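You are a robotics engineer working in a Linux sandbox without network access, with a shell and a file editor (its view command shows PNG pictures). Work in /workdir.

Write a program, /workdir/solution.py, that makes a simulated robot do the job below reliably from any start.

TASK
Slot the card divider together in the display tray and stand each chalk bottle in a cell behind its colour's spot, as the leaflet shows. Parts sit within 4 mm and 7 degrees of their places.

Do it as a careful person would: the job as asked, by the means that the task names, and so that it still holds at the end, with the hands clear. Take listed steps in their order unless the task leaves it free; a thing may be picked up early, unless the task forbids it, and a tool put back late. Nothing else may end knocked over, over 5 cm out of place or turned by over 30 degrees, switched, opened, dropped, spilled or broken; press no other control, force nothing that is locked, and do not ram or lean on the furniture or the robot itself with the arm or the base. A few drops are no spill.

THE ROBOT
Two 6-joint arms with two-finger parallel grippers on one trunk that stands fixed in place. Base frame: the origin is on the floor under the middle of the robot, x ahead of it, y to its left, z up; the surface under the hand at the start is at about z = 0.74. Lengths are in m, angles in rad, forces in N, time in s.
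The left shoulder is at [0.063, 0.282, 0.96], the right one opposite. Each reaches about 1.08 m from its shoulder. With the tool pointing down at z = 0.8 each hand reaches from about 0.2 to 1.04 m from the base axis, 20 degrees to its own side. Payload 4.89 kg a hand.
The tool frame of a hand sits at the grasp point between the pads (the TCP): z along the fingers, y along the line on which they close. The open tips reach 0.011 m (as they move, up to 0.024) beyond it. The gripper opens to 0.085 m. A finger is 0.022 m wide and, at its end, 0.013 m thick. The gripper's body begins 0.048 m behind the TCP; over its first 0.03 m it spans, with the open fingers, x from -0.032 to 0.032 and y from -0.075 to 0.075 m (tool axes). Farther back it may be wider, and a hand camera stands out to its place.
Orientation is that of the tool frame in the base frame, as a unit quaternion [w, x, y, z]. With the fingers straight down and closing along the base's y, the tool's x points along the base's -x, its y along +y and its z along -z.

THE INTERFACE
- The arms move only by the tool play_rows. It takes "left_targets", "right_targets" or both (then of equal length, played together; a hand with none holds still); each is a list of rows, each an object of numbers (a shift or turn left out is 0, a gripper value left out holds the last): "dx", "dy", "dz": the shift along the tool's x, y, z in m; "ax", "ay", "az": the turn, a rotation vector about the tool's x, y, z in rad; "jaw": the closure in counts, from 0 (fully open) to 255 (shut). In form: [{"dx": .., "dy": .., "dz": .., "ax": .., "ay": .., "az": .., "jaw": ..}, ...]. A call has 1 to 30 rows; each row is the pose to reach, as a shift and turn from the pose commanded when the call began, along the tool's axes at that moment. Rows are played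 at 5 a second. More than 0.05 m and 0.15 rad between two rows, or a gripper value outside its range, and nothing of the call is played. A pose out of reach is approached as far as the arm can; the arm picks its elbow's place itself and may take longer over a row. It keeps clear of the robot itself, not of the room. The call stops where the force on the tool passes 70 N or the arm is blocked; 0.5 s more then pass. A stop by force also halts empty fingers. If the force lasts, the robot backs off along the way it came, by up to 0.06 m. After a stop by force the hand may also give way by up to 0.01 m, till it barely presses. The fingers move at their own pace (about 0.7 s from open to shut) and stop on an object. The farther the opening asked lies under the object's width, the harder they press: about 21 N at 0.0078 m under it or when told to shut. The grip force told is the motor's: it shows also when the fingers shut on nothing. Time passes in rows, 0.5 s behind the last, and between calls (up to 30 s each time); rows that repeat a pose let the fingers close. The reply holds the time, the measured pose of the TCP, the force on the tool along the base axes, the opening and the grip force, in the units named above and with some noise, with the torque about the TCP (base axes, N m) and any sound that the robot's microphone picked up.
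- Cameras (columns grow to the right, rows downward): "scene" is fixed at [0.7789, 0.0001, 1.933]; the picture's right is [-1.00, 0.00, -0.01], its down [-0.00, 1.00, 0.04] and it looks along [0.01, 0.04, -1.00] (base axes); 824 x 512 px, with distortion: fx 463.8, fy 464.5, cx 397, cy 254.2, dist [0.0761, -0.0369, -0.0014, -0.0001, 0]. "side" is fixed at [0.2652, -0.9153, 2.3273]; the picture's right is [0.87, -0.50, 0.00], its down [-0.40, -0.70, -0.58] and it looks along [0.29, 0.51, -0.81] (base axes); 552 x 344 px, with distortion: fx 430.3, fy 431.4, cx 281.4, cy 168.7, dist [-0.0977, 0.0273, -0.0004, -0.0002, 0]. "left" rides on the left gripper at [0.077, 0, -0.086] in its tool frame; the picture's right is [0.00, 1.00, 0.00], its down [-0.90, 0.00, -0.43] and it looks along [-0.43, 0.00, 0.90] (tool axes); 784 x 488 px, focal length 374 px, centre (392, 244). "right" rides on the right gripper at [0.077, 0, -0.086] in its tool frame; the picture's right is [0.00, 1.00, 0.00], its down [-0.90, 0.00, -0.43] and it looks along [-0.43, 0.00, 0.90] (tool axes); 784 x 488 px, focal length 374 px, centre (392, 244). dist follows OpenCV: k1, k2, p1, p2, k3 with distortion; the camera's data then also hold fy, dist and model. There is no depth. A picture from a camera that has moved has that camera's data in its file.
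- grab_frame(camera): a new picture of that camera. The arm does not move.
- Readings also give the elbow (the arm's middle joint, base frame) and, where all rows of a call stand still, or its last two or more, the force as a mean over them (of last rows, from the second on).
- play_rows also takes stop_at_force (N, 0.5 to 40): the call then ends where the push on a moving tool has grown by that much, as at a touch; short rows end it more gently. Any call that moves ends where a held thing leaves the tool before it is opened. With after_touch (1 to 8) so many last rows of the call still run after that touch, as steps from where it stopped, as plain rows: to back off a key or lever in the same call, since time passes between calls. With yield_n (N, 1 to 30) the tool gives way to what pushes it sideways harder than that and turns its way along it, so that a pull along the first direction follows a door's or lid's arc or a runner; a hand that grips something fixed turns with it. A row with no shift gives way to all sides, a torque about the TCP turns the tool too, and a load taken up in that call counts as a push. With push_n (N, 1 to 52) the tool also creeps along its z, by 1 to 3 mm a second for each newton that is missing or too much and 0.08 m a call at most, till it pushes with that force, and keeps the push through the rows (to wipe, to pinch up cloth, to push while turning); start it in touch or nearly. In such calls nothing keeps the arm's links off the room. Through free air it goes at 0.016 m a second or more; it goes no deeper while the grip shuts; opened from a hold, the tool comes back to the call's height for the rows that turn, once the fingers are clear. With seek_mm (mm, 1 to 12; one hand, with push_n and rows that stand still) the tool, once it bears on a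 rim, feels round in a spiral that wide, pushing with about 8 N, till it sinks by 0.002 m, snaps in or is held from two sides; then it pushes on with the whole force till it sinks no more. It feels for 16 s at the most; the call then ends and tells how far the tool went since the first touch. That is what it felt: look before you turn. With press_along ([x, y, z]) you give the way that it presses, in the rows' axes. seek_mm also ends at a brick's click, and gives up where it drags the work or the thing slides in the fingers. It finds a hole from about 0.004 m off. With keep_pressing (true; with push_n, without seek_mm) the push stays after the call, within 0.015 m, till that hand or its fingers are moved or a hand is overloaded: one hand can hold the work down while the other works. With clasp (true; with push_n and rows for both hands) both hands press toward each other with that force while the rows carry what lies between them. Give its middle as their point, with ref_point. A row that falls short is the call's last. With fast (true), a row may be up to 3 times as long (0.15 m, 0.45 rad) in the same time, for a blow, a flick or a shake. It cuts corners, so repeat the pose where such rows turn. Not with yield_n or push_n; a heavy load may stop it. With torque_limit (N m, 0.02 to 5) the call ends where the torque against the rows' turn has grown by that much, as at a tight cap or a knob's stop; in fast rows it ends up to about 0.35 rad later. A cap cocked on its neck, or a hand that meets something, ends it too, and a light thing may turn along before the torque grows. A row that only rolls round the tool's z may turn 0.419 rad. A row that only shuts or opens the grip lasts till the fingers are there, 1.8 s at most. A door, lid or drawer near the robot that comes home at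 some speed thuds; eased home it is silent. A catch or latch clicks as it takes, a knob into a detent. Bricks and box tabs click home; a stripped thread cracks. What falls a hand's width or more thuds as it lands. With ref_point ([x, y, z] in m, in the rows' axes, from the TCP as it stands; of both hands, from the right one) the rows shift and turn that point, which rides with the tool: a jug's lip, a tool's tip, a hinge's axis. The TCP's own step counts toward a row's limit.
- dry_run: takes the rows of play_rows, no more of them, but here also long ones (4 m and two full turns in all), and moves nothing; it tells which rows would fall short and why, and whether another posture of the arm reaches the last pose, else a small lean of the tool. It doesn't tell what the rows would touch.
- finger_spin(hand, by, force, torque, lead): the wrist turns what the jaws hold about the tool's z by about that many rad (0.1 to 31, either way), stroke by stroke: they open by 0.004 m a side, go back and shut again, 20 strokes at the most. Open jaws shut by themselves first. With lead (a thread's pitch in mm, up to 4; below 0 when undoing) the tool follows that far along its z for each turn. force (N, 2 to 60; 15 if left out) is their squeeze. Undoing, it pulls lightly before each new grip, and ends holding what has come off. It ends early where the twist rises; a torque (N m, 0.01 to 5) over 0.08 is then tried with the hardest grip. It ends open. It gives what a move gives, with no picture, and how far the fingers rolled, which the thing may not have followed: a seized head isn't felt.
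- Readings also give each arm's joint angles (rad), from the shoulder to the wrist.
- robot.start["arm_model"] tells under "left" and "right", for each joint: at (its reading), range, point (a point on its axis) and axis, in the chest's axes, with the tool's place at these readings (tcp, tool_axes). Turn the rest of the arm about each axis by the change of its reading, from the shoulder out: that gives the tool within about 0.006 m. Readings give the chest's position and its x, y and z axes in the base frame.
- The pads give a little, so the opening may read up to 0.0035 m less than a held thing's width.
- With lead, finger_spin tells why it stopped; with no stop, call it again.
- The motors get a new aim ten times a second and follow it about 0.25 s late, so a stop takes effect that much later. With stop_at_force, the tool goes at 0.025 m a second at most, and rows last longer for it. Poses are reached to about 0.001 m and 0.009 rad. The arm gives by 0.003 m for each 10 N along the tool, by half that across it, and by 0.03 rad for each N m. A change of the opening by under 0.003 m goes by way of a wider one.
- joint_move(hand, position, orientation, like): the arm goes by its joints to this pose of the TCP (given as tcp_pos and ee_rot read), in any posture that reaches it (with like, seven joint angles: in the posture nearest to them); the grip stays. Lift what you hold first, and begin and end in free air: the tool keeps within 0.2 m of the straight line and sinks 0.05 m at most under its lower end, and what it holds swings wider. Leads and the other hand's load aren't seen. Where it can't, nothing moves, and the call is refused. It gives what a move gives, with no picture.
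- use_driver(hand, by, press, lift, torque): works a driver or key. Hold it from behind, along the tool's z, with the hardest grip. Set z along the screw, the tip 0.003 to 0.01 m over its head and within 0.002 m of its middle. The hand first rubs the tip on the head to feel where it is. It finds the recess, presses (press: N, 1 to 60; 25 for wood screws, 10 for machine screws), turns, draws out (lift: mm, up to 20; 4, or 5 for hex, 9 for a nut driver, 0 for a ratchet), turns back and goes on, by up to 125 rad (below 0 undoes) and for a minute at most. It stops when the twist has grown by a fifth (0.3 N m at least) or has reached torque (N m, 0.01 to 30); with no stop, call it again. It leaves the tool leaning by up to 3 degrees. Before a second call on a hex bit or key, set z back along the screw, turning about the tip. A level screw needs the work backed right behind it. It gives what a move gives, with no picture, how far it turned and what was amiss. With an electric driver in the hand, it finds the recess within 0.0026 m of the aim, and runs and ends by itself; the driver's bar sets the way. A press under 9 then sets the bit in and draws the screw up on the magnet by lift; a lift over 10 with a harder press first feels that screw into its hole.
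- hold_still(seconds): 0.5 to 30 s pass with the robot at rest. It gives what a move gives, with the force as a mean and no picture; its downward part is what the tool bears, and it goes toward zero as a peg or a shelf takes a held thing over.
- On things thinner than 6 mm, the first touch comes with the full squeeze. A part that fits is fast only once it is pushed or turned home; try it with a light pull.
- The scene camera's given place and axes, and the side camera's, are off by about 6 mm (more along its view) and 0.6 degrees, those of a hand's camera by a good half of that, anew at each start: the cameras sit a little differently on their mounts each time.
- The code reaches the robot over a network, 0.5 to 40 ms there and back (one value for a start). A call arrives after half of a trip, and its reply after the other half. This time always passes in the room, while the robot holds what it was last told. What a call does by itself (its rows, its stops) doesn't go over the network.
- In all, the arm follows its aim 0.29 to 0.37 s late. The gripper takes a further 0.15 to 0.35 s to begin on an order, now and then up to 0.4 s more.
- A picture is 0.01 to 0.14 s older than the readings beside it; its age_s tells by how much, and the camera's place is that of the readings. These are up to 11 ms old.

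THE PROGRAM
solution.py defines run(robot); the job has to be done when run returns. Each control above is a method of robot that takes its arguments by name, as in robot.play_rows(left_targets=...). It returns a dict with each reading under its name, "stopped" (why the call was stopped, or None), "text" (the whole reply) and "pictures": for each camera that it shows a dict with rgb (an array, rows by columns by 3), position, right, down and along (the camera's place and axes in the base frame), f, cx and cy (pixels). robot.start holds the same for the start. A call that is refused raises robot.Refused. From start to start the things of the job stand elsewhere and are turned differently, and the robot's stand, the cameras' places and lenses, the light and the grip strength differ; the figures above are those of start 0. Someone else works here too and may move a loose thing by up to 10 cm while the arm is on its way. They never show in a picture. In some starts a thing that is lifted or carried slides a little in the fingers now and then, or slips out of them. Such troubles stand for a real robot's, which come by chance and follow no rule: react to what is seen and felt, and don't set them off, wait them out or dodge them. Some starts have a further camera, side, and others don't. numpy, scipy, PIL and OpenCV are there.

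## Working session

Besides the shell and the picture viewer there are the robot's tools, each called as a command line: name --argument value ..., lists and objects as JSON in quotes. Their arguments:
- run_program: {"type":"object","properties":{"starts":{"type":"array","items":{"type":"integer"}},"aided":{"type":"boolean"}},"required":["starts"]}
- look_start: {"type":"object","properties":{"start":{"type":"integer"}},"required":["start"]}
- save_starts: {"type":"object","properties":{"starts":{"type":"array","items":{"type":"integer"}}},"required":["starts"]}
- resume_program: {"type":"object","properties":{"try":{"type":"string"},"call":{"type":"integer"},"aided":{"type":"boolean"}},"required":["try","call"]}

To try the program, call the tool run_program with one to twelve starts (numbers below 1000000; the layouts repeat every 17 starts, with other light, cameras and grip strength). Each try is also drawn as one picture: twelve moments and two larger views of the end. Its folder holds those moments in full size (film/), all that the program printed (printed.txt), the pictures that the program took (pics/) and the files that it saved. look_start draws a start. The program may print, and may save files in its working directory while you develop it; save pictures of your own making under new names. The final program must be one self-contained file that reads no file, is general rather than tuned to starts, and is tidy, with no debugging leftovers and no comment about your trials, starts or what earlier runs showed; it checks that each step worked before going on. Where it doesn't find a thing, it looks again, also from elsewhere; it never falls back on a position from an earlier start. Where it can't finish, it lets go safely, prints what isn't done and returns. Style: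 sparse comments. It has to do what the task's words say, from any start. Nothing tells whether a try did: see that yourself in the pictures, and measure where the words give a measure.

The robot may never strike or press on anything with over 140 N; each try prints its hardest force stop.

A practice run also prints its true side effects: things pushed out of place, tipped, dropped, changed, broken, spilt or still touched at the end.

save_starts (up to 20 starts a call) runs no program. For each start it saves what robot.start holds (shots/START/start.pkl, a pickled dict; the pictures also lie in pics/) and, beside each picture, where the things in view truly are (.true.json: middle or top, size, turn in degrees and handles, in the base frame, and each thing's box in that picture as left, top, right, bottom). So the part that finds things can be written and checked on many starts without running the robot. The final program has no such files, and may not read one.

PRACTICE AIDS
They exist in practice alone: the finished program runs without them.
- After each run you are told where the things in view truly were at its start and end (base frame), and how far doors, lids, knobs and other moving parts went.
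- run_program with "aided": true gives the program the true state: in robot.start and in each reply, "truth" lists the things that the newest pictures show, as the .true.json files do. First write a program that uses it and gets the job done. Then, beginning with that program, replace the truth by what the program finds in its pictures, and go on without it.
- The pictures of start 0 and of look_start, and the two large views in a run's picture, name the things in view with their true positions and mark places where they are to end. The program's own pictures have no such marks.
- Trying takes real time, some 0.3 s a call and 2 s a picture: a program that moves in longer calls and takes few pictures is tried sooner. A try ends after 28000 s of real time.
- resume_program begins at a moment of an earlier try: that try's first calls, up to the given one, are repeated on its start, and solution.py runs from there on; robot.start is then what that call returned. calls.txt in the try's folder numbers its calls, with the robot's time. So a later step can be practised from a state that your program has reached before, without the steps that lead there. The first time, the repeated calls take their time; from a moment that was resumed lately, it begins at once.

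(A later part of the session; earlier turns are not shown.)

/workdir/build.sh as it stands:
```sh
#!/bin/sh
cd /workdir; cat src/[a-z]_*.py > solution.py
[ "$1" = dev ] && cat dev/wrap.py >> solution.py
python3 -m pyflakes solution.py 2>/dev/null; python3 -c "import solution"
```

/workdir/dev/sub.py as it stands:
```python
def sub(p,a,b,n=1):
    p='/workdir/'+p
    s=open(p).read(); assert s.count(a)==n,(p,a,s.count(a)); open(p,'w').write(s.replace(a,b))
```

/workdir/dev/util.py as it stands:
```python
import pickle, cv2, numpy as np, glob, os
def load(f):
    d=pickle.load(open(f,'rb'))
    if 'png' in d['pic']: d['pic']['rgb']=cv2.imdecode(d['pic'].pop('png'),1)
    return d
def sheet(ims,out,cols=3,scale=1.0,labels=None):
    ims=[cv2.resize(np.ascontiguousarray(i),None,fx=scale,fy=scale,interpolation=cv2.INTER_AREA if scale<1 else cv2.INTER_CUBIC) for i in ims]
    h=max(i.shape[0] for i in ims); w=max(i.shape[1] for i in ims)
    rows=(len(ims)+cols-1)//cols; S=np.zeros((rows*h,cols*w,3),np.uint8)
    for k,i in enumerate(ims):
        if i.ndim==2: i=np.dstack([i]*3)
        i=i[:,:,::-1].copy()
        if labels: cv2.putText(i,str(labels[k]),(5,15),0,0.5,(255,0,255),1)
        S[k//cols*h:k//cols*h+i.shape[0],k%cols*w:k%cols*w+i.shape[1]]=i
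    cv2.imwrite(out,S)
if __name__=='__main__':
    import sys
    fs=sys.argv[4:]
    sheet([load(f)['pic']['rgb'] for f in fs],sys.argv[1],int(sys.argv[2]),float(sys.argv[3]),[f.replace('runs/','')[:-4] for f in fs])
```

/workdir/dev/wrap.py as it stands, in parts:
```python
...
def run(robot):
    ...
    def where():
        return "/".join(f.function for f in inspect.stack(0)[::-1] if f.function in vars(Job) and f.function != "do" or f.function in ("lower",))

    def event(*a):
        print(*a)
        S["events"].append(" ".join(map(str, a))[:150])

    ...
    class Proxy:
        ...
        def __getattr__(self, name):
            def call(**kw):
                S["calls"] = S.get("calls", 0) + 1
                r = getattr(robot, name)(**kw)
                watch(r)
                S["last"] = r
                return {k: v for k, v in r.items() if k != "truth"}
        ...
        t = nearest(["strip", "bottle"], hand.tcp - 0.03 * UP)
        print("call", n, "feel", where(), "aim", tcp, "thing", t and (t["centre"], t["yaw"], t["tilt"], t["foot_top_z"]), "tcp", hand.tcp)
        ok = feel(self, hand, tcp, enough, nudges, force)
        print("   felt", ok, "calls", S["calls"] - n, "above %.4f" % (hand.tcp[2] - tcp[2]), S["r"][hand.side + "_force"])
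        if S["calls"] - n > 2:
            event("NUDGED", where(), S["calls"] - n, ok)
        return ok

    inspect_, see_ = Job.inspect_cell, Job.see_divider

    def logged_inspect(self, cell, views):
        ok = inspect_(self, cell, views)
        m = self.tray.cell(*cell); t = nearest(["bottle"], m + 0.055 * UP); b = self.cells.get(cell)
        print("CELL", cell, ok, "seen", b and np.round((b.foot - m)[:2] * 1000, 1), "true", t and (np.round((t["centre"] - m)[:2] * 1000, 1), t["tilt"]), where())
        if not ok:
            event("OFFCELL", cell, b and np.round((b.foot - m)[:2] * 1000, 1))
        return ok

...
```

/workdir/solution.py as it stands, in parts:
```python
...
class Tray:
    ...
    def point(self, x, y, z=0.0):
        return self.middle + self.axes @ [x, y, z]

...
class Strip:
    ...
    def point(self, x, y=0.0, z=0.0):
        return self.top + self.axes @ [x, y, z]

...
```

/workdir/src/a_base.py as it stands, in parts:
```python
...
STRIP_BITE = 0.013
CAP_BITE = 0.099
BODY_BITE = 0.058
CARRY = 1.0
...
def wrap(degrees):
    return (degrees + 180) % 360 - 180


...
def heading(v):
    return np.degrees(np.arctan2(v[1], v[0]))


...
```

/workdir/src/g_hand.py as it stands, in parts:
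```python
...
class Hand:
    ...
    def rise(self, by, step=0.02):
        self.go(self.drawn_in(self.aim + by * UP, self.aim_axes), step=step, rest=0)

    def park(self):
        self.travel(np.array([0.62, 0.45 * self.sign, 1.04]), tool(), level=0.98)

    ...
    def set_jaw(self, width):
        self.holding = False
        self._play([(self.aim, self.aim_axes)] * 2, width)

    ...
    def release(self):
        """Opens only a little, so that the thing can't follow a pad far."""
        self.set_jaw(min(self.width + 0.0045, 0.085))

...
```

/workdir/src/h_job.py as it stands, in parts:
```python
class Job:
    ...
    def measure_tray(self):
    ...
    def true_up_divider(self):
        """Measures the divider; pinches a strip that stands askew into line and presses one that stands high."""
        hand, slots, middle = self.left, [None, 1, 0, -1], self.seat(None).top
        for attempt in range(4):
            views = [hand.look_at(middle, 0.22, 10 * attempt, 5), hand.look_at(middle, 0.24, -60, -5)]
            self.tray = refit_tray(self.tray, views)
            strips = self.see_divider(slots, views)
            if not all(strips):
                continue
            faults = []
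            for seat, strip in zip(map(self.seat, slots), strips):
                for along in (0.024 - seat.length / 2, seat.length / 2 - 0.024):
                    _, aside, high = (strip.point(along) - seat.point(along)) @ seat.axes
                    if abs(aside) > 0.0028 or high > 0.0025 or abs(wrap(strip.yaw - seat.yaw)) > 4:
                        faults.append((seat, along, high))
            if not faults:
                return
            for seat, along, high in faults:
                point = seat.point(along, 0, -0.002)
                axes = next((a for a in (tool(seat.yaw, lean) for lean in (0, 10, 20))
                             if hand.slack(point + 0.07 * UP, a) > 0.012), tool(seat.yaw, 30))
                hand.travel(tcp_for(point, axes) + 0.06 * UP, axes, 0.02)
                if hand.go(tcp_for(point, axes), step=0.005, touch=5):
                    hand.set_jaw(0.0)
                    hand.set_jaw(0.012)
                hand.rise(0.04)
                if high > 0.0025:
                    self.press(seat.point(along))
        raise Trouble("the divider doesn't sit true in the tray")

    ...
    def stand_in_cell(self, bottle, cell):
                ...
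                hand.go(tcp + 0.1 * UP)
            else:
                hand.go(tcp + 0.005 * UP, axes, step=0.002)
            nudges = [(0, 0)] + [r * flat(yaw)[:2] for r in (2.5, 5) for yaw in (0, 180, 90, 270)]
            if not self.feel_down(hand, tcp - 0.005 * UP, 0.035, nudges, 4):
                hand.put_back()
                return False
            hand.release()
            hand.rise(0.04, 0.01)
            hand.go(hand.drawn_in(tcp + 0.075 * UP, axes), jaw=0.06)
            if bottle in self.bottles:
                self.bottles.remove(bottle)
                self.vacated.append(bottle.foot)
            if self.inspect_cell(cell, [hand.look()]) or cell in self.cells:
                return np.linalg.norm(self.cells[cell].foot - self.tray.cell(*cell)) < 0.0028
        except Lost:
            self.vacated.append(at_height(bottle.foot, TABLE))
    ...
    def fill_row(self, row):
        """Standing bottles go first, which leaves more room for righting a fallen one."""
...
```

run_program --starts '[7,14,22,13]' --aided true

```text
start 7: the program ran to its end; ended at 402 s after 260 calls; force stops 0; side effects: none; picture: runs/015_start7/film.png
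truly, at the start (base frame, m): long divider strip middle [0.9, 0.141, 0.783], turned -108.0 degrees; short divider strip middle [0.743, 0.191, 0.783], turned -108.0 degrees; short divider strip middle [0.795, 0.174, 0.783], turned -108.0 degrees; short divider strip middle [0.848, 0.157, 0.783], turned -108.0 degrees; red chalk bottle middle [0.844, -0.527, 0.795], turned 142.0 degrees; red chalk bottle middle [0.662, -0.485, 0.795], turned 9.0 degrees; yellow chalk bottle middle [0.643, -0.335, 0.795], turned -95.0 degrees; yellow chalk bottle middle [0.843, -0.4, 0.795], turned -55.0 degrees; blue chalk bottle middle [0.735, -0.319, 0.795], turned 34.0 degrees; blue chalk bottle middle [0.741, -0.4, 0.795], turned 82.0 degrees; green chalk bottle middle [0.909, -0.286, 0.795], turned 41.0 degrees; green chalk bottle middle [0.66, -0.41, 0.795], turned -43.0 degrees; grooved block middle [0.822, 0.166, 0.752], turned -108.0 degrees; display tray middle [0.74, -0.1, 0.775], turned -90.0 degrees
truly, at the end (base frame, m): long divider strip middle [0.9, 0.141, 0.783], turned -108.0 degrees; short divider strip middle [0.743, 0.191, 0.783], turned -108.0 degrees; short divider strip middle [0.795, 0.174, 0.783], turned -108.0 degrees; short divider strip middle [0.848, 0.157, 0.783], turned -108.0 degrees; red chalk bottle middle [0.844, -0.527, 0.795], turned 142.0 degrees; red chalk bottle middle [0.662, -0.485, 0.795], turned 9.0 degrees; yellow chalk bottle middle [0.643, -0.335, 0.795], turned -95.0 degrees; yellow chalk bottle middle [0.843, -0.4, 0.795], turned -55.0 degrees; blue chalk bottle middle [0.736, -0.285, 0.762], turned 1.0 degrees; blue chalk bottle middle [0.741, -0.401, 0.795], turned 82.0 degrees; green chalk bottle middle [0.909, -0.286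, 0.795], turned 41.0 degrees; green chalk bottle middle [0.66, -0.41, 0.795], turned -43.0 degrees; display tray middle [0.74, -0.1, 0.775], turned -90.0 degrees; grooved block middle [0.822, 0.166, 0.752], turned -108.0 degrees; leaflet middle [1.104, -0.091, 0.873], turned -94.0 degrees

start 14: the program ran to its end; ended at 619 s after 421 calls; force stops 0; side effects: none; picture: runs/015_start14/film.png
truly, at the start (base frame, m): long divider strip middle [0.807, 0.271, 0.783], turned -84.0 degrees; short divider strip middle [0.643, 0.254, 0.783], turned -84.0 degrees; short divider strip middle [0.698, 0.26, 0.783], turned -84.0 degrees; short divider strip middle [0.752, 0.266, 0.783], turned -84.0 degrees; red chalk bottle middle [0.78, -0.472, 0.795], turned 178.0 degrees; red chalk bottle middle [0.646, -0.457, 0.795], turned 16.0 degrees; yellow chalk bottle middle [0.614, -0.25, 0.795], turned -92.0 degrees; yellow chalk bottle middle [0.939, -0.318, 0.795], turned -147.0 degrees; blue chalk bottle middle [0.753, -0.256, 0.795], turned 63.0 degrees; blue chalk bottle middle [0.839, -0.394, 0.795], turned 65.0 degrees; green chalk bottle middle [0.735, -0.342, 0.795], turned 175.0 degrees; green chalk bottle middle [0.654, -0.346, 0.795], turned -30.0 degrees; grooved block middle [0.725, 0.263, 0.752], turned -84.0 degrees; display tray middle [0.74, -0.05, 0.775], turned -90.0 degrees
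truly, at the end (base frame, m): long divider strip middle [0.807, 0.271, 0.783], turned -84.0 degrees; short divider strip middle [0.643, 0.254, 0.783], turned -84.0 degrees; short divider strip middle [0.698, 0.26, 0.783], turned -84.0 degrees; short divider strip middle [0.752, 0.266, 0.783], turned -84.0 degrees; red chalk bottle middle [0.78, -0.472, 0.795], turned 178.0 degrees; red chalk bottle middle [0.646, -0.457, 0.795], turned 16.0 degrees; yellow chalk bottle middle [0.614, -0.25, 0.795], turned -92.0 degrees; yellow chalk bottle middle [0.939, -0.318, 0.795], turned -147.0 degrees; blue chalk bottle middle [0.753, -0.256, 0.795], turned 63.0 degrees; blue chalk bottle middle [0.839, -0.394, 0.795], turned 65.0 degrees; green chalk bottle middle [0.734, -0.343, 0.795], turned 175.0 degrees; green chalk bottle middle [0.654, -0.346, 0.795], turned -30.0 degrees; display tray middle [0.74, -0.05, 0.775], turned -90.0 degrees; grooved block middle [0.725, 0.263, 0.752], turned -84.0 degrees

start 22: the program ran to its end; ended at 626 s after 421 calls; force stops 0; side effects: none; picture: runs/015_start22/film.png
truly, at the start (base frame, m): long divider strip middle [0.937, 0.11, 0.783], turned -97.0 degrees; short divider strip middle [0.774, 0.131, 0.783], turned -97.0 degrees; short divider strip middle [0.828, 0.124, 0.783], turned -97.0 degrees; short divider strip middle [0.883, 0.117, 0.783], turned -97.0 degrees; red chalk bottle middle [0.801, -0.5, 0.795], turned 147.0 degrees; red chalk bottle middle [0.634, -0.527, 0.795], turned 25.0 degrees; yellow chalk bottle middle [0.621, -0.295, 0.795], turned -64.0 degrees; yellow chalk bottle middle [0.908, -0.302, 0.795], turned -72.0 degrees; blue chalk bottle middle [0.718, -0.301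, 0.795], turned 44.0 degrees; blue chalk bottle middle [0.805, -0.402, 0.795], turned 77.0 degrees; green chalk bottle middle [0.821, -0.299, 0.795], turned -143.0 degrees; green chalk bottle middle [0.666, -0.387, 0.795], turned -29.0 degrees; display tray middle [0.74, -0.1, 0.775], turned -90.0 degrees; grooved block middle [0.856, 0.12, 0.752], turned -97.0 degrees
truly, at the end (base frame, m): long divider strip middle [0.937, 0.11, 0.783], turned -97.0 degrees; short divider strip middle [0.774, 0.131, 0.783], turned -97.0 degrees; short divider strip middle [0.828, 0.124, 0.783], turned -97.0 degrees; short divider strip middle [0.883, 0.117, 0.783], turned -97.0 degrees; red chalk bottle middle [0.801, -0.5, 0.795], turned 147.0 degrees; red chalk bottle middle [0.634, -0.527, 0.795], turned 25.0 degrees; yellow chalk bottle middle [0.621, -0.295, 0.795], turned -64.0 degrees; yellow chalk bottle middle [0.908, -0.302, 0.795], turned -72.0 degrees; blue chalk bottle middle [0.717, -0.302, 0.795], turned 45.0 degrees; blue chalk bottle middle [0.805, -0.402, 0.795], turned 77.0 degrees; green chalk bottle middle [0.821, -0.299, 0.795], turned -143.0 degrees; green chalk bottle middle [0.666, -0.387, 0.795], turned -29.0 degrees; display tray middle [0.74, -0.1, 0.775], turned -90.0 degrees; leaflet middle [1.128, -0.15, 0.873], turned -91.0 degrees; grooved block middle [0.856, 0.12, 0.752], turned -97.0 degrees

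start 13: the program ran to its end; ended at 637 s after 421 calls; force stops 0; side effects: none; picture: runs/015_start13/film.png
truly, at the start (base frame, m): long divider strip middle [0.853, 0.284, 0.783], turned -91.0 degrees; short divider strip middle [0.688, 0.287, 0.783], turned -91.0 degrees; short divider strip middle [0.743, 0.286, 0.783], turned -91.0 degrees; short divider strip middle [0.798, 0.285, 0.783], turned -91.0 degrees; red chalk bottle middle [0.829, -0.468, 0.795], turned 155.0 degrees; red chalk bottle middle [0.65, -0.475, 0.795], turned 14.0 degrees; yellow chalk bottle middle [0.641, -0.237, 0.795], turned -82.0 degrees; yellow chalk bottle middle [0.893, -0.29, 0.795], turned -135.0 degrees; blue chalk bottle middle [0.733, -0.265, 0.795], turned 54.0 degrees; blue chalk bottle middle [0.757, -0.385, 0.795], turned 82.0 degrees; green chalk bottle middle [0.881, -0.193, 0.795], turned 12.0 degrees; green chalk bottle middle [0.638, -0.313, 0.795], turned -101.0 degrees; grooved block middle [0.771, 0.286, 0.752], turned -91.0 degrees; display tray middle [0.74, -0.05, 0.775], turned -90.0 degrees
truly, at the end (base frame, m): long divider strip middle [0.853, 0.284, 0.783], turned -91.0 degrees; short divider strip middle [0.688, 0.287, 0.783], turned -91.0 degrees; short divider strip middle [0.743, 0.286, 0.783], turned -91.0 degrees; short divider strip middle [0.798, 0.285, 0.783], turned -91.0 degrees; red chalk bottle middle [0.829, -0.468, 0.795], turned 155.0 degrees; red chalk bottle middle [0.65, -0.475, 0.795], turned 14.0 degrees; yellow chalk bottle middle [0.641, -0.237, 0.795], turned -82.0 degrees; yellow chalk bottle middle [0.893, -0.29, 0.795], turned -135.0 degrees; blue chalk bottle middle [0.733, -0.265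, 0.795], turned 54.0 degrees; blue chalk bottle middle [0.756, -0.385, 0.795], turned 81.0 degrees; green chalk bottle middle [0.881, -0.193, 0.795], turned 12.0 degrees; green chalk bottle middle [0.638, -0.313, 0.795], turned -101.0 degrees; display tray middle [0.74, -0.05, 0.775], turned -90.0 degrees; grooved block middle [0.771, 0.286, 0.752], turned -91.0 degrees
```

```bash
cd /workdir; python3 - <<'E'
import numpy as np,glob
A=np.vstack([np.loadtxt(f) for f in glob.glob('runs/015*/exp.txt')])
for lo in np.arange(0.106,0.119,0.001):
    m=(A[:,1]>=lo)&(A[:,1]<lo+0.001); print('%.3f'%lo,m.sum(),(A[m,3]>2.5).sum(),A[m,3][A[m,3]>2.5])
E
```

```text
0.106 0 0 []
0.107 2 0 []
0.108 22 0 []
0.109 24 2 [4.  8.1]
0.110 21 11 [16. 11. 11. 27. 16. 15.  4. 34. 15. 18. 12.]
0.111 23 2 [10. 36.]
0.112 38 0 []
0.113 25 0 []
0.114 18 0 []
0.115 28 0 []
0.116 13 0 []
0.117 1 0 []
0.118 1 0 []
```

```bash
cd /workdir; python3 - <<'E'
import sys; sys.path.insert(0,'dev')
from sub import sub
sub('src/a_base.py','CAP_BITE = 0.099\n','# Any lower, and the pads\' ends catch on the cap\'s lower edge.\nCAP_BITE = 0.103\n')
sub('src/g_hand.py','''        """Opens only a little, so that the thing can't follow a pad far."""
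        self.set_jaw(min(self.width + 0.0045, 0.085))''','''        self.set_jaw(min(self.width + 0.011, 0.085))''')
sub('src/h_job.py','hand.rise(0.04, 0.01)','hand.rise(0.04)')
sub('dev/wrap.py','''                r = getattr(robot, name)(**kw)
''','''                r = inject(robot, name, kw, where(), S) if "inject" in globals() else None
                r = r or getattr(robot, name)(**kw)
''')
sub('dev/wrap.py','''        if not ok:
            event("OFFCELL"''','''        if not ok and b:
            event("OFFCELL"''')
sub('dev/wrap.py','''    Job.inspect_cell, Job''','''    right_ = Job.right_bottle

    def logged_right(self, bottle):
        print("RIGHTING call", S["calls"], bottle.paint, bottle.point(0.055), round(heading(bottle.axis)))
        right_(self, bottle)
        print("RIGHTED", [(t["centre"], t["tilt"]) for t in S["known"] if bottle.paint in t["name"]])

    Job.right_bottle = logged_right
    Job.inspect_cell, Job''')
E
cat > dev/drop_bottles.py <<'E'


# ---- practice: no divider, each bottle is dropped once ----
def _do(self):
    self.left.park()
    self.measure_tray()
    for row in (0, 1):
        self.fill_row(row)
Job.do = _do
_rng = None


def inject(robot, name, kw, where, S):
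    global _rng
    _rng = _rng or np.random.default_rng(int(1e4 * sum(np.abs(robot.start["left_force"]) * [1, 7, 31])))
    h = S["hands"].get("right")
    if name != "play_rows" or not h or not h.holding or not where.endswith("stand_in_cell"):
        return None
    if S.get("src") is not h.source:
        S["src"], S["nth"] = h.source, 0
        S["when"] = (0 if _rng.random() < 0.6 else 1) if not S.get("dropped") and S.get("drops", 0) < 5 and not abs(h.source[0][2] - 0.865) < 0.003 else -1
        S["dropped"] = S["when"] >= 0
    else:
        S["nth"] += 1
    if S["nth"] != S["when"]:
        return None
    rows = kw["right_targets"]
    k = _rng.integers(1, max(2, len(rows) - 3 - 2 * (S["when"] == 1)))
    S["drops"] = S.get("drops", 0) + 1
    r = robot.play_rows(right_targets=[dict(q, jaw=150.0) if i >= k else q for i, q in enumerate(rows[:k + 4])])
    print("DROP", S["when"], k, len(rows), r["right_tcp_pos"])
    return dict(r, stopped="it left the tool")
E
./build.sh dev; cat dev/drop_bottles.py >> solution.py
```

```text
(no output)
```

run_program --starts '[1,3,4,8,9,10,12,15]' --aided true

```text
start 1: the program ran to its end; ended at 718 s after 293 calls; force stops 0; side effects: none; picture: runs/016_start1/film.png
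truly, at the start (base frame, m): long divider strip middle [0.804, 0.282, 0.783], turned -70.0 degrees; short divider strip middle [0.649, 0.226, 0.783], turned -70.0 degrees; short divider strip middle [0.701, 0.245, 0.783], turned -70.0 degrees; short divider strip middle [0.753, 0.264, 0.783], turned -70.0 degrees; red chalk bottle middle [0.805, -0.486, 0.795], turned 174.0 degrees; red chalk bottle middle [0.64, -0.518, 0.795], turned -18.0 degrees; yellow chalk bottle middle [0.638, -0.305, 0.795], turned -62.0 degrees; yellow chalk bottle middle [0.948, -0.377, 0.795], turned -119.0 degrees; blue chalk bottle middle [0.719, -0.317, 0.795], turned 34.0 degrees; blue chalk bottle middle [0.858, -0.416, 0.795], turned 78.0 degrees; green chalk bottle middle [0.901, -0.252, 0.795], turned 160.0 degrees; green chalk bottle middle [0.737, -0.398, 0.795], turned -14.0 degrees; grooved block middle [0.727, 0.254, 0.752], turned -70.0 degrees; display tray middle [0.74, -0.1, 0.775], turned -90.0 degrees
truly, at the end (base frame, m): long divider strip middle [0.804, 0.282, 0.783], turned -70.0 degrees; short divider strip middle [0.649, 0.226, 0.783], turned -70.0 degrees; short divider strip middle [0.701, 0.245, 0.783], turned -70.0 degrees; short divider strip middle [0.753, 0.264, 0.783], turned -70.0 degrees; red chalk bottle middle [0.715, -0.022, 0.805], turned -59.0 degrees; red chalk bottle middle [0.766, -0.021, 0.805], turned 43.0 degrees; yellow chalk bottle middle [0.766, -0.075, 0.805], turned -46.0 degrees; yellow chalk bottle middle [0.712, -0.074, 0.805], turned -95.0 degrees; blue chalk bottle middle [0.715, -0.127, 0.805], turned 70.0 degrees; blue chalk bottle middle [0.766, -0.126, 0.805], turned 128.0 degrees; green chalk bottle middle [0.713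, -0.18, 0.805], turned 167.0 degrees; green chalk bottle middle [0.766, -0.182, 0.805], turned 4.0 degrees; grooved block middle [0.727, 0.254, 0.752], turned -70.0 degrees
LOST 119.0 call 44 fill_row/stand_in_cell [ 0.6371 -0.3046  0.9629]
LOST 193.4 call 75 fill_row/stand_in_cell [ 0.6418 -0.5201  0.9618]
LOST 272.6 call 106 fill_row/stand_in_cell [ 0.7193 -0.3176  1.0013]
LOST 344.2 call 137 fill_row/stand_in_cell [ 0.8566 -0.4178  0.9605]
LOST 419.1 call 169 fill_row/stand_in_cell [ 0.7762 -0.3385  1.0001]
The divider is built and all bottles stand in their cells.

start 3: the program ran to its end; ended at 720 s after 303 calls; force stops 0; side effects: dt red0 on the floor; dt yellow0 was dropped, not set down; dt yellow1 was dropped, not set down; dt blue1 was dropped, not set down; dt red0 was dropped, not set down; picture: runs/016_start3/film.png
truly, at the start (base frame, m): long divider strip middle [0.902, 0.225, 0.783], turned -98.0 degrees; short divider strip middle [0.738, 0.248, 0.783], turned -98.0 degrees; short divider strip middle [0.793, 0.24, 0.783], turned -98.0 degrees; short divider strip middle [0.847, 0.233, 0.783], turned -98.0 degrees; red chalk bottle middle [0.83, -0.497, 0.795], turned 123.0 degrees; red chalk bottle middle [0.725, -0.486, 0.795], turned 19.0 degrees; yellow chalk bottle middle [0.729, -0.329, 0.795], turned -81.0 degrees; yellow chalk bottle middle [0.962, -0.422, 0.795], turned -146.0 degrees; blue chalk bottle middle [0.912, -0.257, 0.795], turned -177.0 degrees; blue chalk bottle middle [0.799, -0.369, 0.795], turned 95.0 degrees; green chalk bottle middle [0.892, -0.335, 0.795], turned -159.0 degrees; green chalk bottle middle [0.73, -0.401, 0.795], turned -25.0 degrees; display tray middle [0.79, -0.1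, 0.775], turned -90.0 degrees; grooved block middle [0.82, 0.236, 0.752], turned -98.0 degrees
truly, at the end (base frame, m): long divider strip middle [0.902, 0.225, 0.783], turned -98.0 degrees; short divider strip middle [0.738, 0.248, 0.783], turned -98.0 degrees; short divider strip middle [0.793, 0.24, 0.783], turned -98.0 degrees; short divider strip middle [0.847, 0.233, 0.783], turned -98.0 degrees; red chalk bottle middle [0.348, -0.328, 0.022], turned -90.0 degrees; red chalk bottle middle [0.817, -0.022, 0.805], turned 55.0 degrees; yellow chalk bottle middle [0.815, -0.075, 0.805], turned -76.0 degrees; yellow chalk bottle middle [1.04, -0.423, 0.762], turned -89.0 degrees; blue chalk bottle middle [0.817, -0.129, 0.805], turned -138.0 degrees; blue chalk bottle middle [0.763, -0.126, 0.805], turned -128.0 degrees; green chalk bottle middle [0.764, -0.179, 0.805], turned -148.0 degrees; green chalk bottle middle [0.816, -0.18, 0.805], turned -5.0 degrees; grooved block middle [0.82, 0.236, 0.752], turned -98.0 degrees
LOST 117.2 call 44 fill_row/stand_in_cell [ 0.7229 -0.4869  0.9602]
LOST 194.2 call 76 fill_row/stand_in_cell [ 0.7568 -0.2557  0.9979]
LOST 262.5 call 108 fill_row/stand_in_cell [ 0.8096 -0.2309  1.0006]
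LOST 330.7 call 139 fill_row/stand_in_cell [ 0.9609 -0.423   0.9998]
LOST 483.2 call 199 fill_row/stand_in_cell [ 0.7778 -0.1379  1.0016]
Not finished: a fallen yellow bottle is out of reach. Still to place: 4 of the 4 strips and 2 of the 8 bottles.

start 4: the program ran to its end; ended at 780 s after 324 calls; force stops 0; side effects: none; picture: runs/016_start4/film.png
truly, at the start (base frame, m): long divider strip middle [0.869, 0.178, 0.783], turned -104.0 degrees; short divider strip middle [0.709, 0.219, 0.783], turned -104.0 degrees; short divider strip middle [0.762, 0.205, 0.783], turned -104.0 degrees; short divider strip middle [0.816, 0.192, 0.783], turned -104.0 degrees; red chalk bottle middle [0.827, -0.587, 0.795], turned 133.0 degrees; red chalk bottle middle [0.719, -0.582, 0.795], turned 10.0 degrees; yellow chalk bottle middle [0.658, -0.359, 0.795], turned -52.0 degrees; yellow chalk bottle middle [0.868, -0.497, 0.795], turned -105.0 degrees; blue chalk bottle middle [0.735, -0.385, 0.795], turned 75.0 degrees; blue chalk bottle middle [0.777, -0.475, 0.795], turned 90.0 degrees; green chalk bottle middle [0.923, -0.314, 0.795], turned 93.0 degrees; green chalk bottle middle [0.638, -0.446, 0.795], turned -147.0 degrees; grooved block middle [0.789, 0.198, 0.752], turned -104.0 degrees; display tray middle [0.74, -0.15, 0.775], turned -90.0 degrees
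truly, at the end (base frame, m): long divider strip middle [0.869, 0.178, 0.783], turned -104.0 degrees; short divider strip middle [0.709, 0.219, 0.783], turned -104.0 degrees; short divider strip middle [0.762, 0.205, 0.783], turned -104.0 degrees; short divider strip middle [0.816, 0.192, 0.783], turned -104.0 degrees; red chalk bottle middle [0.766, -0.07, 0.805], turned -161.0 degrees; red chalk bottle middle [0.714, -0.07, 0.805], turned -101.0 degrees; yellow chalk bottle middle [0.767, -0.123, 0.805], turned -32.0 degrees; yellow chalk bottle middle [0.714, -0.125, 0.805], turned -46.0 degrees; blue chalk bottle middle [0.767, -0.178, 0.805], turned 121.0 degrees; blue chalk bottle middle [0.714, -0.177, 0.805], turned 112.0 degrees; green chalk bottle middle [0.713, -0.23, 0.805], turned -144.0 degrees; green chalk bottle middle [0.766, -0.23, 0.805], turned -3.0 degrees; grooved block middle [0.789, 0.198, 0.752], turned -104.0 degrees; display tray middle [0.74, -0.149, 0.775], turned -90.0 degrees
LOST 121.7 call 45 fill_row/stand_in_cell [ 0.6811 -0.3745  0.9999]
LOST 196.6 call 77 fill_row/stand_in_cell [ 0.7532 -0.213   1.0002]
LOST 264.3 call 108 fill_row/stand_in_cell [ 0.8259 -0.5865  0.9629]
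LOST 340.4 call 139 fill_row/stand_in_cell [ 0.9209 -0.3142  0.9625]
LOST 481.9 call 198 fill_row/stand_in_cell [ 0.7763 -0.4743  0.9815]
The divider is built and all bottles stand in their cells.

start 8: the program ran to its end; ended at 876 s after 444 calls; force stops 0; side effects: dt yellow0 was dropped, not set down; dt blue0 was dropped, not set down; dt green1 was dropped, not set down; picture: runs/016_start8/film.png
truly, at the start (base frame, m): long divider strip middle [0.919, 0.151, 0.783], turned -79.0 degrees; short divider strip middle [0.757, 0.12, 0.783], turned -79.0 degrees; short divider strip middle [0.811, 0.13, 0.783], turned -79.0 degrees; short divider strip middle [0.865, 0.141, 0.783], turned -79.0 degrees; red chalk bottle middle [0.886, -0.536, 0.795], turned 128.0 degrees; red chalk bottle middle [0.756, -0.512, 0.795], turned 19.0 degrees; yellow chalk bottle middle [0.717, -0.308, 0.795], turned -107.0 degrees; yellow chalk bottle middle [1.064, -0.362, 0.795], turned -81.0 degrees; blue chalk bottle middle [0.812, -0.33, 0.795], turned -79.0 degrees; blue chalk bottle middle [0.889, -0.444, 0.795], turned 69.0 degrees; green chalk bottle middle [0.971, -0.318, 0.795], turned -163.0 degrees; green chalk bottle middle [0.775, -0.41, 0.795], turned -69.0 degrees; grooved block middle [0.838, 0.135, 0.752], turned -79.0 degrees; display tray middle [0.84, -0.1, 0.775], turned -90.0 degrees
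truly, at the end (base frame, m): long divider strip middle [0.919, 0.151, 0.783], turned -79.0 degrees; short divider strip middle [0.757, 0.12, 0.783], turned -79.0 degrees; short divider strip middle [0.811, 0.13, 0.783], turned -79.0 degrees; short divider strip middle [0.865, 0.141, 0.783], turned -79.0 degrees; red chalk bottle middle [0.886, -0.536, 0.795], turned 128.0 degrees; red chalk bottle middle [0.867, -0.021, 0.805], turned 59.0 degrees; yellow chalk bottle middle [0.823, -0.117, 0.805], turned -91.0 degrees; yellow chalk bottle middle [1.064, -0.362, 0.795], turned -81.0 degrees; blue chalk bottle middle [0.869, -0.18, 0.805], turned -66.0 degrees; blue chalk bottle middle [0.867, -0.125, 0.805], turned 91.0 degrees; green chalk bottle middle [0.97, -0.3, 0.762], turned -135.0 degrees; green chalk bottle middle [0.762, -0.47, 0.762], turned -13.0 degrees
LOST 120.6 call 45 fill_row/stand_in_cell [ 0.8556 -0.0862  1.0008]
LOST 193.9 call 77 fill_row/stand_in_cell [ 0.8066 -0.3345  0.9998]
NUDGED fill_row/stand_in_cell 17 False
LOST 284.9 call 127 fill_row/stand_in_cell [ 0.8046 -0.3285  0.9819]
NUDGED fill_row/stand_in_cell 17 False
LOST 377.9 call 176 fill_row/stand_in_cell [ 0.7979 -0.3285  0.9397]
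LOST 416.3 call 193 fill_row/stand_in_cell [ 0.7978 -0.3274  0.9962]
LOST 456.8 call 211 fill_row/stand_in_cell [ 0.8661 -0.1257  1.    ]
Not finished: a bottle could not be brought to its cell. Still to place: 4 of the 4 strips and 6 of the 8 bottles.

start 9: the program ran to its end; ended at 1091 s after 457 calls; force stops 0; side effects: dt red1 on the floor; dt red1 was dropped, not set down; dt yellow0 was dropped, not set down; dt yellow1 was dropped, not set down; dt blue1 was dropped, not set down; picture: runs/016_start9/film.png
truly, at the start (base frame, m): long divider strip middle [0.995, 0.373, 0.783], turned -110.0 degrees; short divider strip middle [0.84, 0.428, 0.783], turned -110.0 degrees; short divider strip middle [0.892, 0.409, 0.783], turned -110.0 degrees; short divider strip middle [0.943, 0.391, 0.783], turned -110.0 degrees; red chalk bottle middle [0.883, -0.351, 0.795], turned -11.0 degrees; red chalk bottle middle [0.721, -0.35, 0.795], turned 21.0 degrees; yellow chalk bottle middle [0.759, -0.128, 0.795], turned -105.0 degrees; yellow chalk bottle middle [0.964, -0.28, 0.795], turned -116.0 degrees; blue chalk bottle middle [0.838, -0.15, 0.795], turned 37.0 degrees; blue chalk bottle middle [0.856, -0.26, 0.795], turned 111.0 degrees; green chalk bottle middle [0.988, -0.117, 0.795], turned -146.0 degrees; green chalk bottle middle [0.746, -0.267, 0.795], turned -78.0 degrees; display tray middle [0.84, 0.05, 0.775], turned -90.0 degrees
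truly, at the end (base frame, m): long divider strip middle [0.995, 0.373, 0.783], turned -110.0 degrees; short divider strip middle [0.84, 0.428, 0.783], turned -110.0 degrees; short divider strip middle [0.892, 0.409, 0.783], turned -110.0 degrees; short divider strip middle [0.943, 0.391, 0.783], turned -110.0 degrees; red chalk bottle middle [0.866, 0.13, 0.805], turned 17.0 degrees; red chalk bottle middle [0.346, -0.569, 0.022], turned -66.0 degrees; yellow chalk bottle middle [0.813, 0.077, 0.805], turned 159.0 degrees; yellow chalk bottle middle [0.868, 0.075, 0.805], turned -65.0 degrees; blue chalk bottle middle [0.866, 0.024, 0.805], turned 77.0 degrees; blue chalk bottle middle [0.808, -0.112, 0.762], turned -124.0 degrees; green chalk bottle middle [0.814, -0.03, 0.805], turned -139.0 degrees; green chalk bottle middle [0.866, -0.029, 0.805], turned -62.0 degrees; grooved block middle [0.918, 0.4, 0.752], turned -110.0 degrees
LOST 116.6 call 46 fill_row/stand_in_cell [ 0.7361 -0.2806  0.9993]
LOST 188.3 call 78 fill_row/stand_in_cell [ 0.7942 -0.0536  0.9992]
LOST 253.6 call 109 fill_row/stand_in_cell [ 0.8775 -0.3512  0.9612]
LOST 332.6 call 141 fill_row/stand_in_cell [ 0.9426 -0.2187  0.9997]
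LOST 406.0 call 173 fill_row/stand_in_cell [ 0.8373 -0.1318  0.9991]
Not finished: a bottle could not be brought to its cell. Still to place: 4 of the 4 strips and 2 of the 8 bottles.

start 10: the program ran to its end; ended at 1706 s after 833 calls; force stops 0; side effects: none; picture: runs/016_start10/film.png
truly, at the start (base frame, m): long divider strip middle [0.89, 0.293, 0.783], turned -91.0 degrees; short divider strip middle [0.725, 0.295, 0.783], turned -91.0 degrees; short divider strip middle [0.78, 0.295, 0.783], turned -91.0 degrees; short divider strip middle [0.835, 0.294, 0.783], turned -91.0 degrees; red chalk bottle middle [0.891, -0.355, 0.795], turned 132.0 degrees; red chalk bottle middle [0.724, -0.396, 0.795], turned -17.0 degrees; yellow chalk bottle middle [0.697, -0.172, 0.795], turned -94.0 degrees; yellow chalk bottle middle [0.936, -0.266, 0.795], turned -61.0 degrees; blue chalk bottle middle [0.811, -0.144, 0.795], turned 59.0 degrees; blue chalk bottle middle [0.79, -0.295, 0.795], turned 126.0 degrees; green chalk bottle middle [0.924, -0.168, 0.795], turned -22.0 degrees; green chalk bottle middle [0.678, -0.274, 0.795], turned -59.0 degrees; display tray middle [0.79, 0.05, 0.775], turned -90.0 degrees
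truly, at the end (base frame, m): long divider strip middle [0.89, 0.293, 0.783], turned -91.0 degrees; short divider strip middle [0.725, 0.295, 0.783], turned -91.0 degrees; short divider strip middle [0.78, 0.295, 0.783], turned -91.0 degrees; short divider strip middle [0.835, 0.294, 0.783], turned -91.0 degrees; red chalk bottle middle [0.763, 0.127, 0.805], turned 165.0 degrees; red chalk bottle middle [0.816, 0.128, 0.805], turned 33.0 degrees; yellow chalk bottle middle [0.818, 0.078, 0.805], turned -81.0 degrees; yellow chalk bottle middle [0.954, -0.258, 0.795], turned -115.0 degrees; blue chalk bottle middle [0.769, 0.047, 0.772], turned 172.0 degrees; blue chalk bottle middle [0.817, 0.02, 0.805], turned -180.0 degrees; green chalk bottle middle [0.861, -0.154, 0.762], turned 18.0 degrees; green chalk bottle middle [0.814, -0.029, 0.805], turned 77.0 degrees; grooved block middle [0.808, 0.294, 0.752], turned -91.0 degrees
LOST 116.8 call 45 fill_row/stand_in_cell [ 0.7689 -0.1155  0.9997]
LOST 186.2 call 76 fill_row/stand_in_cell [ 0.7213 -0.3943  0.9626]
LOST 261.5 call 107 fill_row/stand_in_cell [ 0.7884 -0.2944  0.9812]
LOST 333.9 call 139 fill_row/stand_in_cell [ 0.8158 -0.0303  0.9997]
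LOST 473.3 call 199 fill_row/stand_in_cell [0.7642 0.0178 0.9999]
NUDGED fill_row/stand_in_cell 17 False
LOST 605.1 call 263 fill_row/stand_in_cell [ 0.9349 -0.2659  1.0002]
NUDGED fill_row/stand_in_cell 17 False
Not finished: a bottle could not be brought to its cell. Still to place: 4 of the 4 strips and 3 of the 8 bottles.

start 12: the program ran to its end; ended at 1897 s after 893 calls; force stops 0; side effects: none; picture: runs/016_start12/film.png
truly, at the start (base frame, m): long divider strip middle [0.97, 0.273, 0.783], turned -56.0 degrees; short divider strip middle [0.833, 0.182, 0.783], turned -56.0 degrees; short divider strip middle [0.878, 0.212, 0.783], turned -56.0 degrees; short divider strip middle [0.924, 0.243, 0.783], turned -56.0 degrees; red chalk bottle middle [0.856, -0.47, 0.795], turned 142.0 degrees; red chalk bottle middle [0.775, -0.458, 0.795], turned 14.0 degrees; yellow chalk bottle middle [0.679, -0.226, 0.795], turned -107.0 degrees; yellow chalk bottle middle [0.918, -0.35, 0.795], turned -140.0 degrees; blue chalk bottle middle [0.769, -0.267, 0.795], turned 36.0 degrees; blue chalk bottle middle [0.828, -0.361, 0.795], turned 59.0 degrees; green chalk bottle middle [0.957, -0.272, 0.795], turned 158.0 degrees; green chalk bottle middle [0.706, -0.393, 0.795], turned 79.0 degrees; display tray middle [0.79, -0.05, 0.775], turned -90.0 degrees
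truly, at the end (base frame, m): long divider strip middle [0.97, 0.273, 0.783], turned -56.0 degrees; short divider strip middle [0.833, 0.182, 0.783], turned -56.0 degrees; short divider strip middle [0.878, 0.212, 0.783], turned -56.0 degrees; short divider strip middle [0.924, 0.243, 0.783], turned -56.0 degrees; red chalk bottle middle [0.763, 0.029, 0.805], turned 178.0 degrees; red chalk bottle middle [0.815, 0.028, 0.805], turned 49.0 degrees; yellow chalk bottle middle [0.768, -0.094, 0.772], turned -12.0 degrees; yellow chalk bottle middle [0.814, -0.025, 0.805], turned -83.0 degrees; blue chalk bottle middle [0.818, -0.077, 0.805], turned 104.0 degrees; blue chalk bottle middle [0.7, -0.398, 0.762], turned 156.0 degrees; green chalk bottle middle [1.044, -0.281, 0.762], turned 82.0 degrees; green chalk bottle middle [0.814, -0.129, 0.805], turned 97.0 degrees
LOST 119.2 call 45 fill_row/stand_in_cell [ 0.8151 -0.0236  0.9991]
LOST 186.7 call 76 fill_row/stand_in_cell [ 0.7694 -0.2654  1.0002]
NUDGED fill_row/stand_in_cell 17 False
LOST 279.0 call 125 fill_row/stand_in_cell [ 0.7699 -0.2677  1.0004]
LOST 351.5 call 156 fill_row/stand_in_cell [ 0.8285 -0.3584  0.9947]
LOST 565.0 call 244 fill_row/stand_in_cell [ 0.7065 -0.3913  0.9966]
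LOST 619.7 call 267 fill_row/right_bottle [ 0.7056 -0.481   0.9191]
NUDGED fill_row/stand_in_cell 17 False
Not finished: a bottle could not be brought to its cell. Still to place: 4 of the 4 strips and 3 of the 8 bottles.

start 15: the program ran to its end; ended at 681 s after 279 calls; force stops 0; side effects: none; picture: runs/016_start15/film.png
truly, at the start (base frame, m): long divider strip middle [0.789, 0.154, 0.783], turned -119.0 degrees; short divider strip middle [0.645, 0.236, 0.783], turned -119.0 degrees; short divider strip middle [0.693, 0.209, 0.783], turned -119.0 degrees; short divider strip middle [0.741, 0.181, 0.783], turned -119.0 degrees; red chalk bottle middle [0.788, -0.55, 0.795], turned 157.0 degrees; red chalk bottle middle [0.696, -0.542, 0.795], turned -30.0 degrees; yellow chalk bottle middle [0.622, -0.338, 0.795], turned -109.0 degrees; yellow chalk bottle middle [0.92, -0.477, 0.795], turned -105.0 degrees; blue chalk bottle middle [0.76, -0.357, 0.795], turned 58.0 degrees; blue chalk bottle middle [0.733, -0.464, 0.795], turned 101.0 degrees; green chalk bottle middle [0.836, -0.359, 0.795], turned -157.0 degrees; green chalk bottle middle [0.629, -0.439, 0.795], turned -27.0 degrees; grooved block middle [0.717, 0.195, 0.752], turned -119.0 degrees; display tray middle [0.74, -0.15, 0.775], turned -90.0 degrees
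truly, at the end (base frame, m): long divider strip middle [0.789, 0.154, 0.783], turned -119.0 degrees; short divider strip middle [0.645, 0.236, 0.783], turned -119.0 degrees; short divider strip middle [0.693, 0.209, 0.783], turned -119.0 degrees; short divider strip middle [0.741, 0.181, 0.783], turned -119.0 degrees; red chalk bottle middle [0.608, -0.398, 0.762], turned 132.0 degrees; red chalk bottle middle [0.765, -0.071, 0.804], turned -9.0 degrees; yellow chalk bottle middle [0.714, -0.131, 0.772], turned -169.0 degrees; yellow chalk bottle middle [0.77, -0.129, 0.805], turned -45.0 degrees; blue chalk bottle middle [0.76, -0.357, 0.795], turned 58.0 degrees; blue chalk bottle middle [0.768, -0.176, 0.805], turned 155.0 degrees; green chalk bottle middle [0.836, -0.359, 0.795], turned -157.0 degrees; green chalk bottle middle [0.768, -0.231, 0.805], turned -7.0 degrees; grooved block middle [0.717, 0.195, 0.752], turned -119.0 degrees; display tray middle [0.74, -0.149, 0.775], turned -90.0 degrees
LOST 125.7 call 45 fill_row/stand_in_cell [ 0.7468 -0.1524  0.9994]
LOST 195.9 call 76 fill_row/stand_in_cell [ 0.6979 -0.5418  1.0008]
NUDGED fill_row/stand_in_cell 7 True
LOST 306.9 call 123 fill_row/stand_in_cell [ 0.7346 -0.4645  0.9404]
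LOST 380.6 call 154 fill_row/stand_in_cell [ 0.7883 -0.5498  0.9955]
NUDGED fill_row/stand_in_cell 3 True
LOST 611.9 call 245 fill_row/stand_in_cell [ 0.699  -0.2546  1.0008]
OFFCELL (0, 0) [2.4 4. ]
Not finished: a bottle could not be brought to its cell. Still to place: 4 of the 4 strips and 4 of the 8 bottles.
```

```bash
cd /workdir; for r in runs/016_*; do echo $r; grep "RIGHTING\|RIGHTED\|right_bottle grip\|STOP.*right_bottle" $r/log.txt | sed 's/fill_row.//; s/stopped in row//; s/(right hand): the force on the t.* R/R/' | cut -c1-130 | head -14; done
```

```text
runs/016_start1
RIGHTING call 207 blue [ 0.643  -0.325   0.7625] -174
call 219 right_bottle grip True 0.0441
STOP 549.1 right_bottle  12 R [0.7277, -0.3174, 0.8091]
RIGHTED [([0.717, -0.317, 0.796], 1), ([0.766, -0.126, 0.806], 0)]
RIGHTING call 248 red [ 0.7929 -0.4874  0.7625] -84
call 260 right_bottle grip True 0.0442
STOP 649.4 right_bottle  12 R [0.731, -0.3946, 0.809]
RIGHTED [([0.737, -0.396, 0.796], 0), ([0.766, -0.021, 0.806], 0)]
runs/016_start10
RIGHTING call 149 green [ 0.7645 -0.2142  0.7625] -84
call 161 right_bottle grip True 0.0445
STOP 401.2 right_bottle  12 R [0.7171, -0.3948, 0.8082]
RIGHTED [([0.861, -0.154, 0.762], 90), ([0.724, -0.396, 0.796], 0)]
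runs/016_start12
RIGHTING call 180 blue [ 0.8463 -0.296   0.7625] -20
call 192 right_bottle grip True 0.0442
STOP 445.4 right_bottle  13 R [0.7029, -0.3953, 0.7733]
RIGHTED [([0.709, -0.391, 0.762], 90), ([0.879, -0.426, 0.762], 90)]
RIGHTING call 208 blue [ 0.7082 -0.3912  0.7625] -144
call 221 right_bottle grip True 0.044
STOP 524.7 right_bottle  12 R [0.6989, -0.3907, 0.8102]
RIGHTED [([0.707, -0.392, 0.796], 1), ([0.879, -0.426, 0.762], 90)]
RIGHTING call 254 blue [ 0.7065 -0.4683  0.7625] -90
call 266 right_bottle grip True 0.0447
STOP 619.7 right_bottle  10 (right hand): the held thing lef L [0.62, 0.4496, 1.0399] R [0.7056, -0.481, 0.9191]
RIGHTED [([0.735, -0.471, 0.762], 90), ([0.879, -0.426, 0.762], 90)]
RIGHTING call 276 blue [ 0.7355 -0.4729  0.7625] -88
call 288 right_bottle grip True 0.0443
runs/016_start15
RIGHTING call 180 red [ 0.8479 -0.5954  0.7625] -36
call 192 right_bottle grip True 0.0441
STOP 485.8 right_bottle  13 R [0.6251, -0.4407, 0.7732]
RIGHTED [([0.632, -0.437, 0.762], 90), ([0.765, -0.067, 0.806], 38)]
RIGHTING call 208 red [ 0.6303 -0.4377  0.7625] -150
call 221 right_bottle grip True 0.0442
STOP 566.9 right_bottle  12 R [0.6237, -0.437, 0.8088]
RIGHTED [([0.631, -0.439, 0.796], 0), ([0.765, -0.067, 0.806], 38)]
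runs/016_start3
RIGHTING call 149 yellow [ 0.6305 -0.3238  0.7625] -122
call 161 right_bottle grip True 0.0444
STOP 404.9 right_bottle  13 R [0.6229, -0.3262, 0.8089]
RIGHTED [([0.629, -0.327, 0.796], 1), ([1.04, -0.423, 0.762], 90)]
RIGHTING call 223 red [ 0.7896 -0.2829  0.7625] -92
call 235 right_bottle grip True 0.0438
STOP 577.6 right_bottle  12 R [0.6199, -0.3279, 0.8081]
RIGHTED [([0.348, -0.328, 0.022], 90), ([0.816, -0.021, 0.806], 1)]
RIGHTING call 251 blue [ 0.8048 -0.3985  0.7625] -90
call 263 right_bottle grip True 0.0439
STOP 646.4 right_bottle  11 R [0.7237, -0.3278, 0.811]
RIGHTED [([0.817, -0.129, 0.805], 0), ([0.731, -0.328, 0.796], 0)]
RIGHTING call 293 yellow [ 1.0421 -0.4221  0.7625] 0
runs/016_start4
RIGHTING call 149 green [ 0.6346 -0.5046  0.7625] -102
call 161 right_bottle grip True 0.0449
STOP 408.4 right_bottle  13 R [0.6281, -0.5045, 0.8083]
RIGHTED [([0.989, -0.445, 0.762], 90), ([0.635, -0.507, 0.796], 0)]
RIGHTING call 236 red [ 0.7366 -0.3706  0.7625] -74
call 248 right_bottle grip True 0.0445
STOP 614.6 right_bottle  12 R [0.731, -0.3727, 0.8091]
RIGHTED [([0.766, -0.07, 0.806], 1), ([0.737, -0.373, 0.796], 0)]
RIGHTING call 278 green [ 0.9889 -0.4457  0.7625] -122
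call 291 right_bottle grip True 0.0442
STOP 720.1 right_bottle  13 R [0.7301, -0.3717, 0.8093]
RIGHTED [([0.737, -0.372, 0.796], 0), ([0.766, -0.23, 0.806], 0)]
runs/016_start8
runs/016_start9
RIGHTING call 197 yellow [ 0.7143 -0.2242  0.7625] -74
call 209 right_bottle grip True 0.0441
STOP 499.5 right_bottle  12 R [0.713, -0.3478, 0.809]
RIGHTED [([0.721, -0.349, 0.795], 0), ([0.868, 0.075, 0.806], 0)]
RIGHTING call 239 blue [ 0.8053 -0.111   0.7625] 148
STOP 583.6 right_bottle  16 R [0.7948, -0.1094, 0.7785]
RIGHTED [([0.866, 0.023, 0.806], 1), ([0.807, -0.111, 0.762], 90)]
RIGHTING call 263 blue [ 0.8065 -0.1105  0.7625] 148
STOP 644.0 right_bottle  17 R [0.7941, -0.1082, 0.7786]
RIGHTED [([0.866, 0.023, 0.806], 1), ([0.807, -0.111, 0.762], 90)]
RIGHTING call 287 blue [ 0.8061 -0.1105  0.7625] 148
STOP 704.6 right_bottle  17 R [0.7954, -0.1098, 0.7784]
RIGHTED [([0.866, 0.023, 0.806], 1), ([0.807, -0.111, 0.762], 90)]
RIGHTING call 311 blue [ 0.8062 -0.1101  0.7625] 148
```

```bash
cd /workdir; grep -A9 "RIGHTING call 223" runs/016_start3/log.txt | cut -c1-210; echo;  grep -A9 "RIGHTING call 149" runs/016_start10/log.txt | cut -c1-210| tail -5; python3 dev/util.py v/a.png 3 0.6 $(ls runs/016_start9/*right_bottle.pkl | sed -n 3,4p) $(ls runs/016_start3/*right_bottle.pkl | tail -2) $(ls runs/016_start10/*survey*.pkl | tail -9 | sed -n '1p;4p')
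```

```text
RIGHTING call 223 red [ 0.7896 -0.2829  0.7625] -92
call 235 fill_row/right_bottle grip True 0.0438
grip 561.0 red chalk bottle 0.0438 37.5 [-91. -40.  -0.] [ 3.3  0.7 12.6]
STOP 577.6 fill_row/right_bottle stopped in row 12 (right hand): the force on the t L [0.6174, 0.4497, 1.0406] R [0.6199, -0.3279, 0.8081]
MOVED 579.2 fill_row/right_bottle red chalk bottle [0.628, -0.328, 0.797] [0.611, -0.328, 0.795] -139.0 -139.0 11 R [0.6196, -0.3279, 0.8084] L [0.6173, 0.4497, 1.0407]
TEXT 581.3 ['heard: thud, thud']
MOVED 581.3 fill_row/right_bottle red chalk bottle [0.611, -0.328, 0.795] [0.348, -0.328, 0.022] -139.0 -90.0 90 R [0.5812, -0.3241, 0.8597] L [0.6174, 0.4496, 1.0406]
RIGHTED [([0.348, -0.328, 0.022], 90), ([0.816, -0.021, 0.806], 1)]
RIGHTING call 251 blue [ 0.8048 -0.3985  0.7625] -90
call 263 fill_row/right_bottle grip True 0.0439

call 183 fill_row/stand_in_cell/take_bottle grip True 0.0266
grip 439.0 green chalk bottle 0.0266 37.3 [-10.   0.   0.] [ 0.6 -0.7 58.9]
call 186 feel fill_row/stand_in_cell aim [ 0.8164 -0.0296  0.8599] thing ([0.816, -0.03, 0.905], 79.0, 0, [0.85, 0.961]) tcp [ 0.8166 -0.0296  0.9648]
STOP 454.1 fill_row/stand_in_cell/feel_down stopped in row 28 (right hand): the force on the t L [0.6202, 0.4498, 1.0405] R [0.8161, -0.03, 0.8648]
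   felt True calls 1 above 0.0049 [-0.3, 0.2, 0.1]
```

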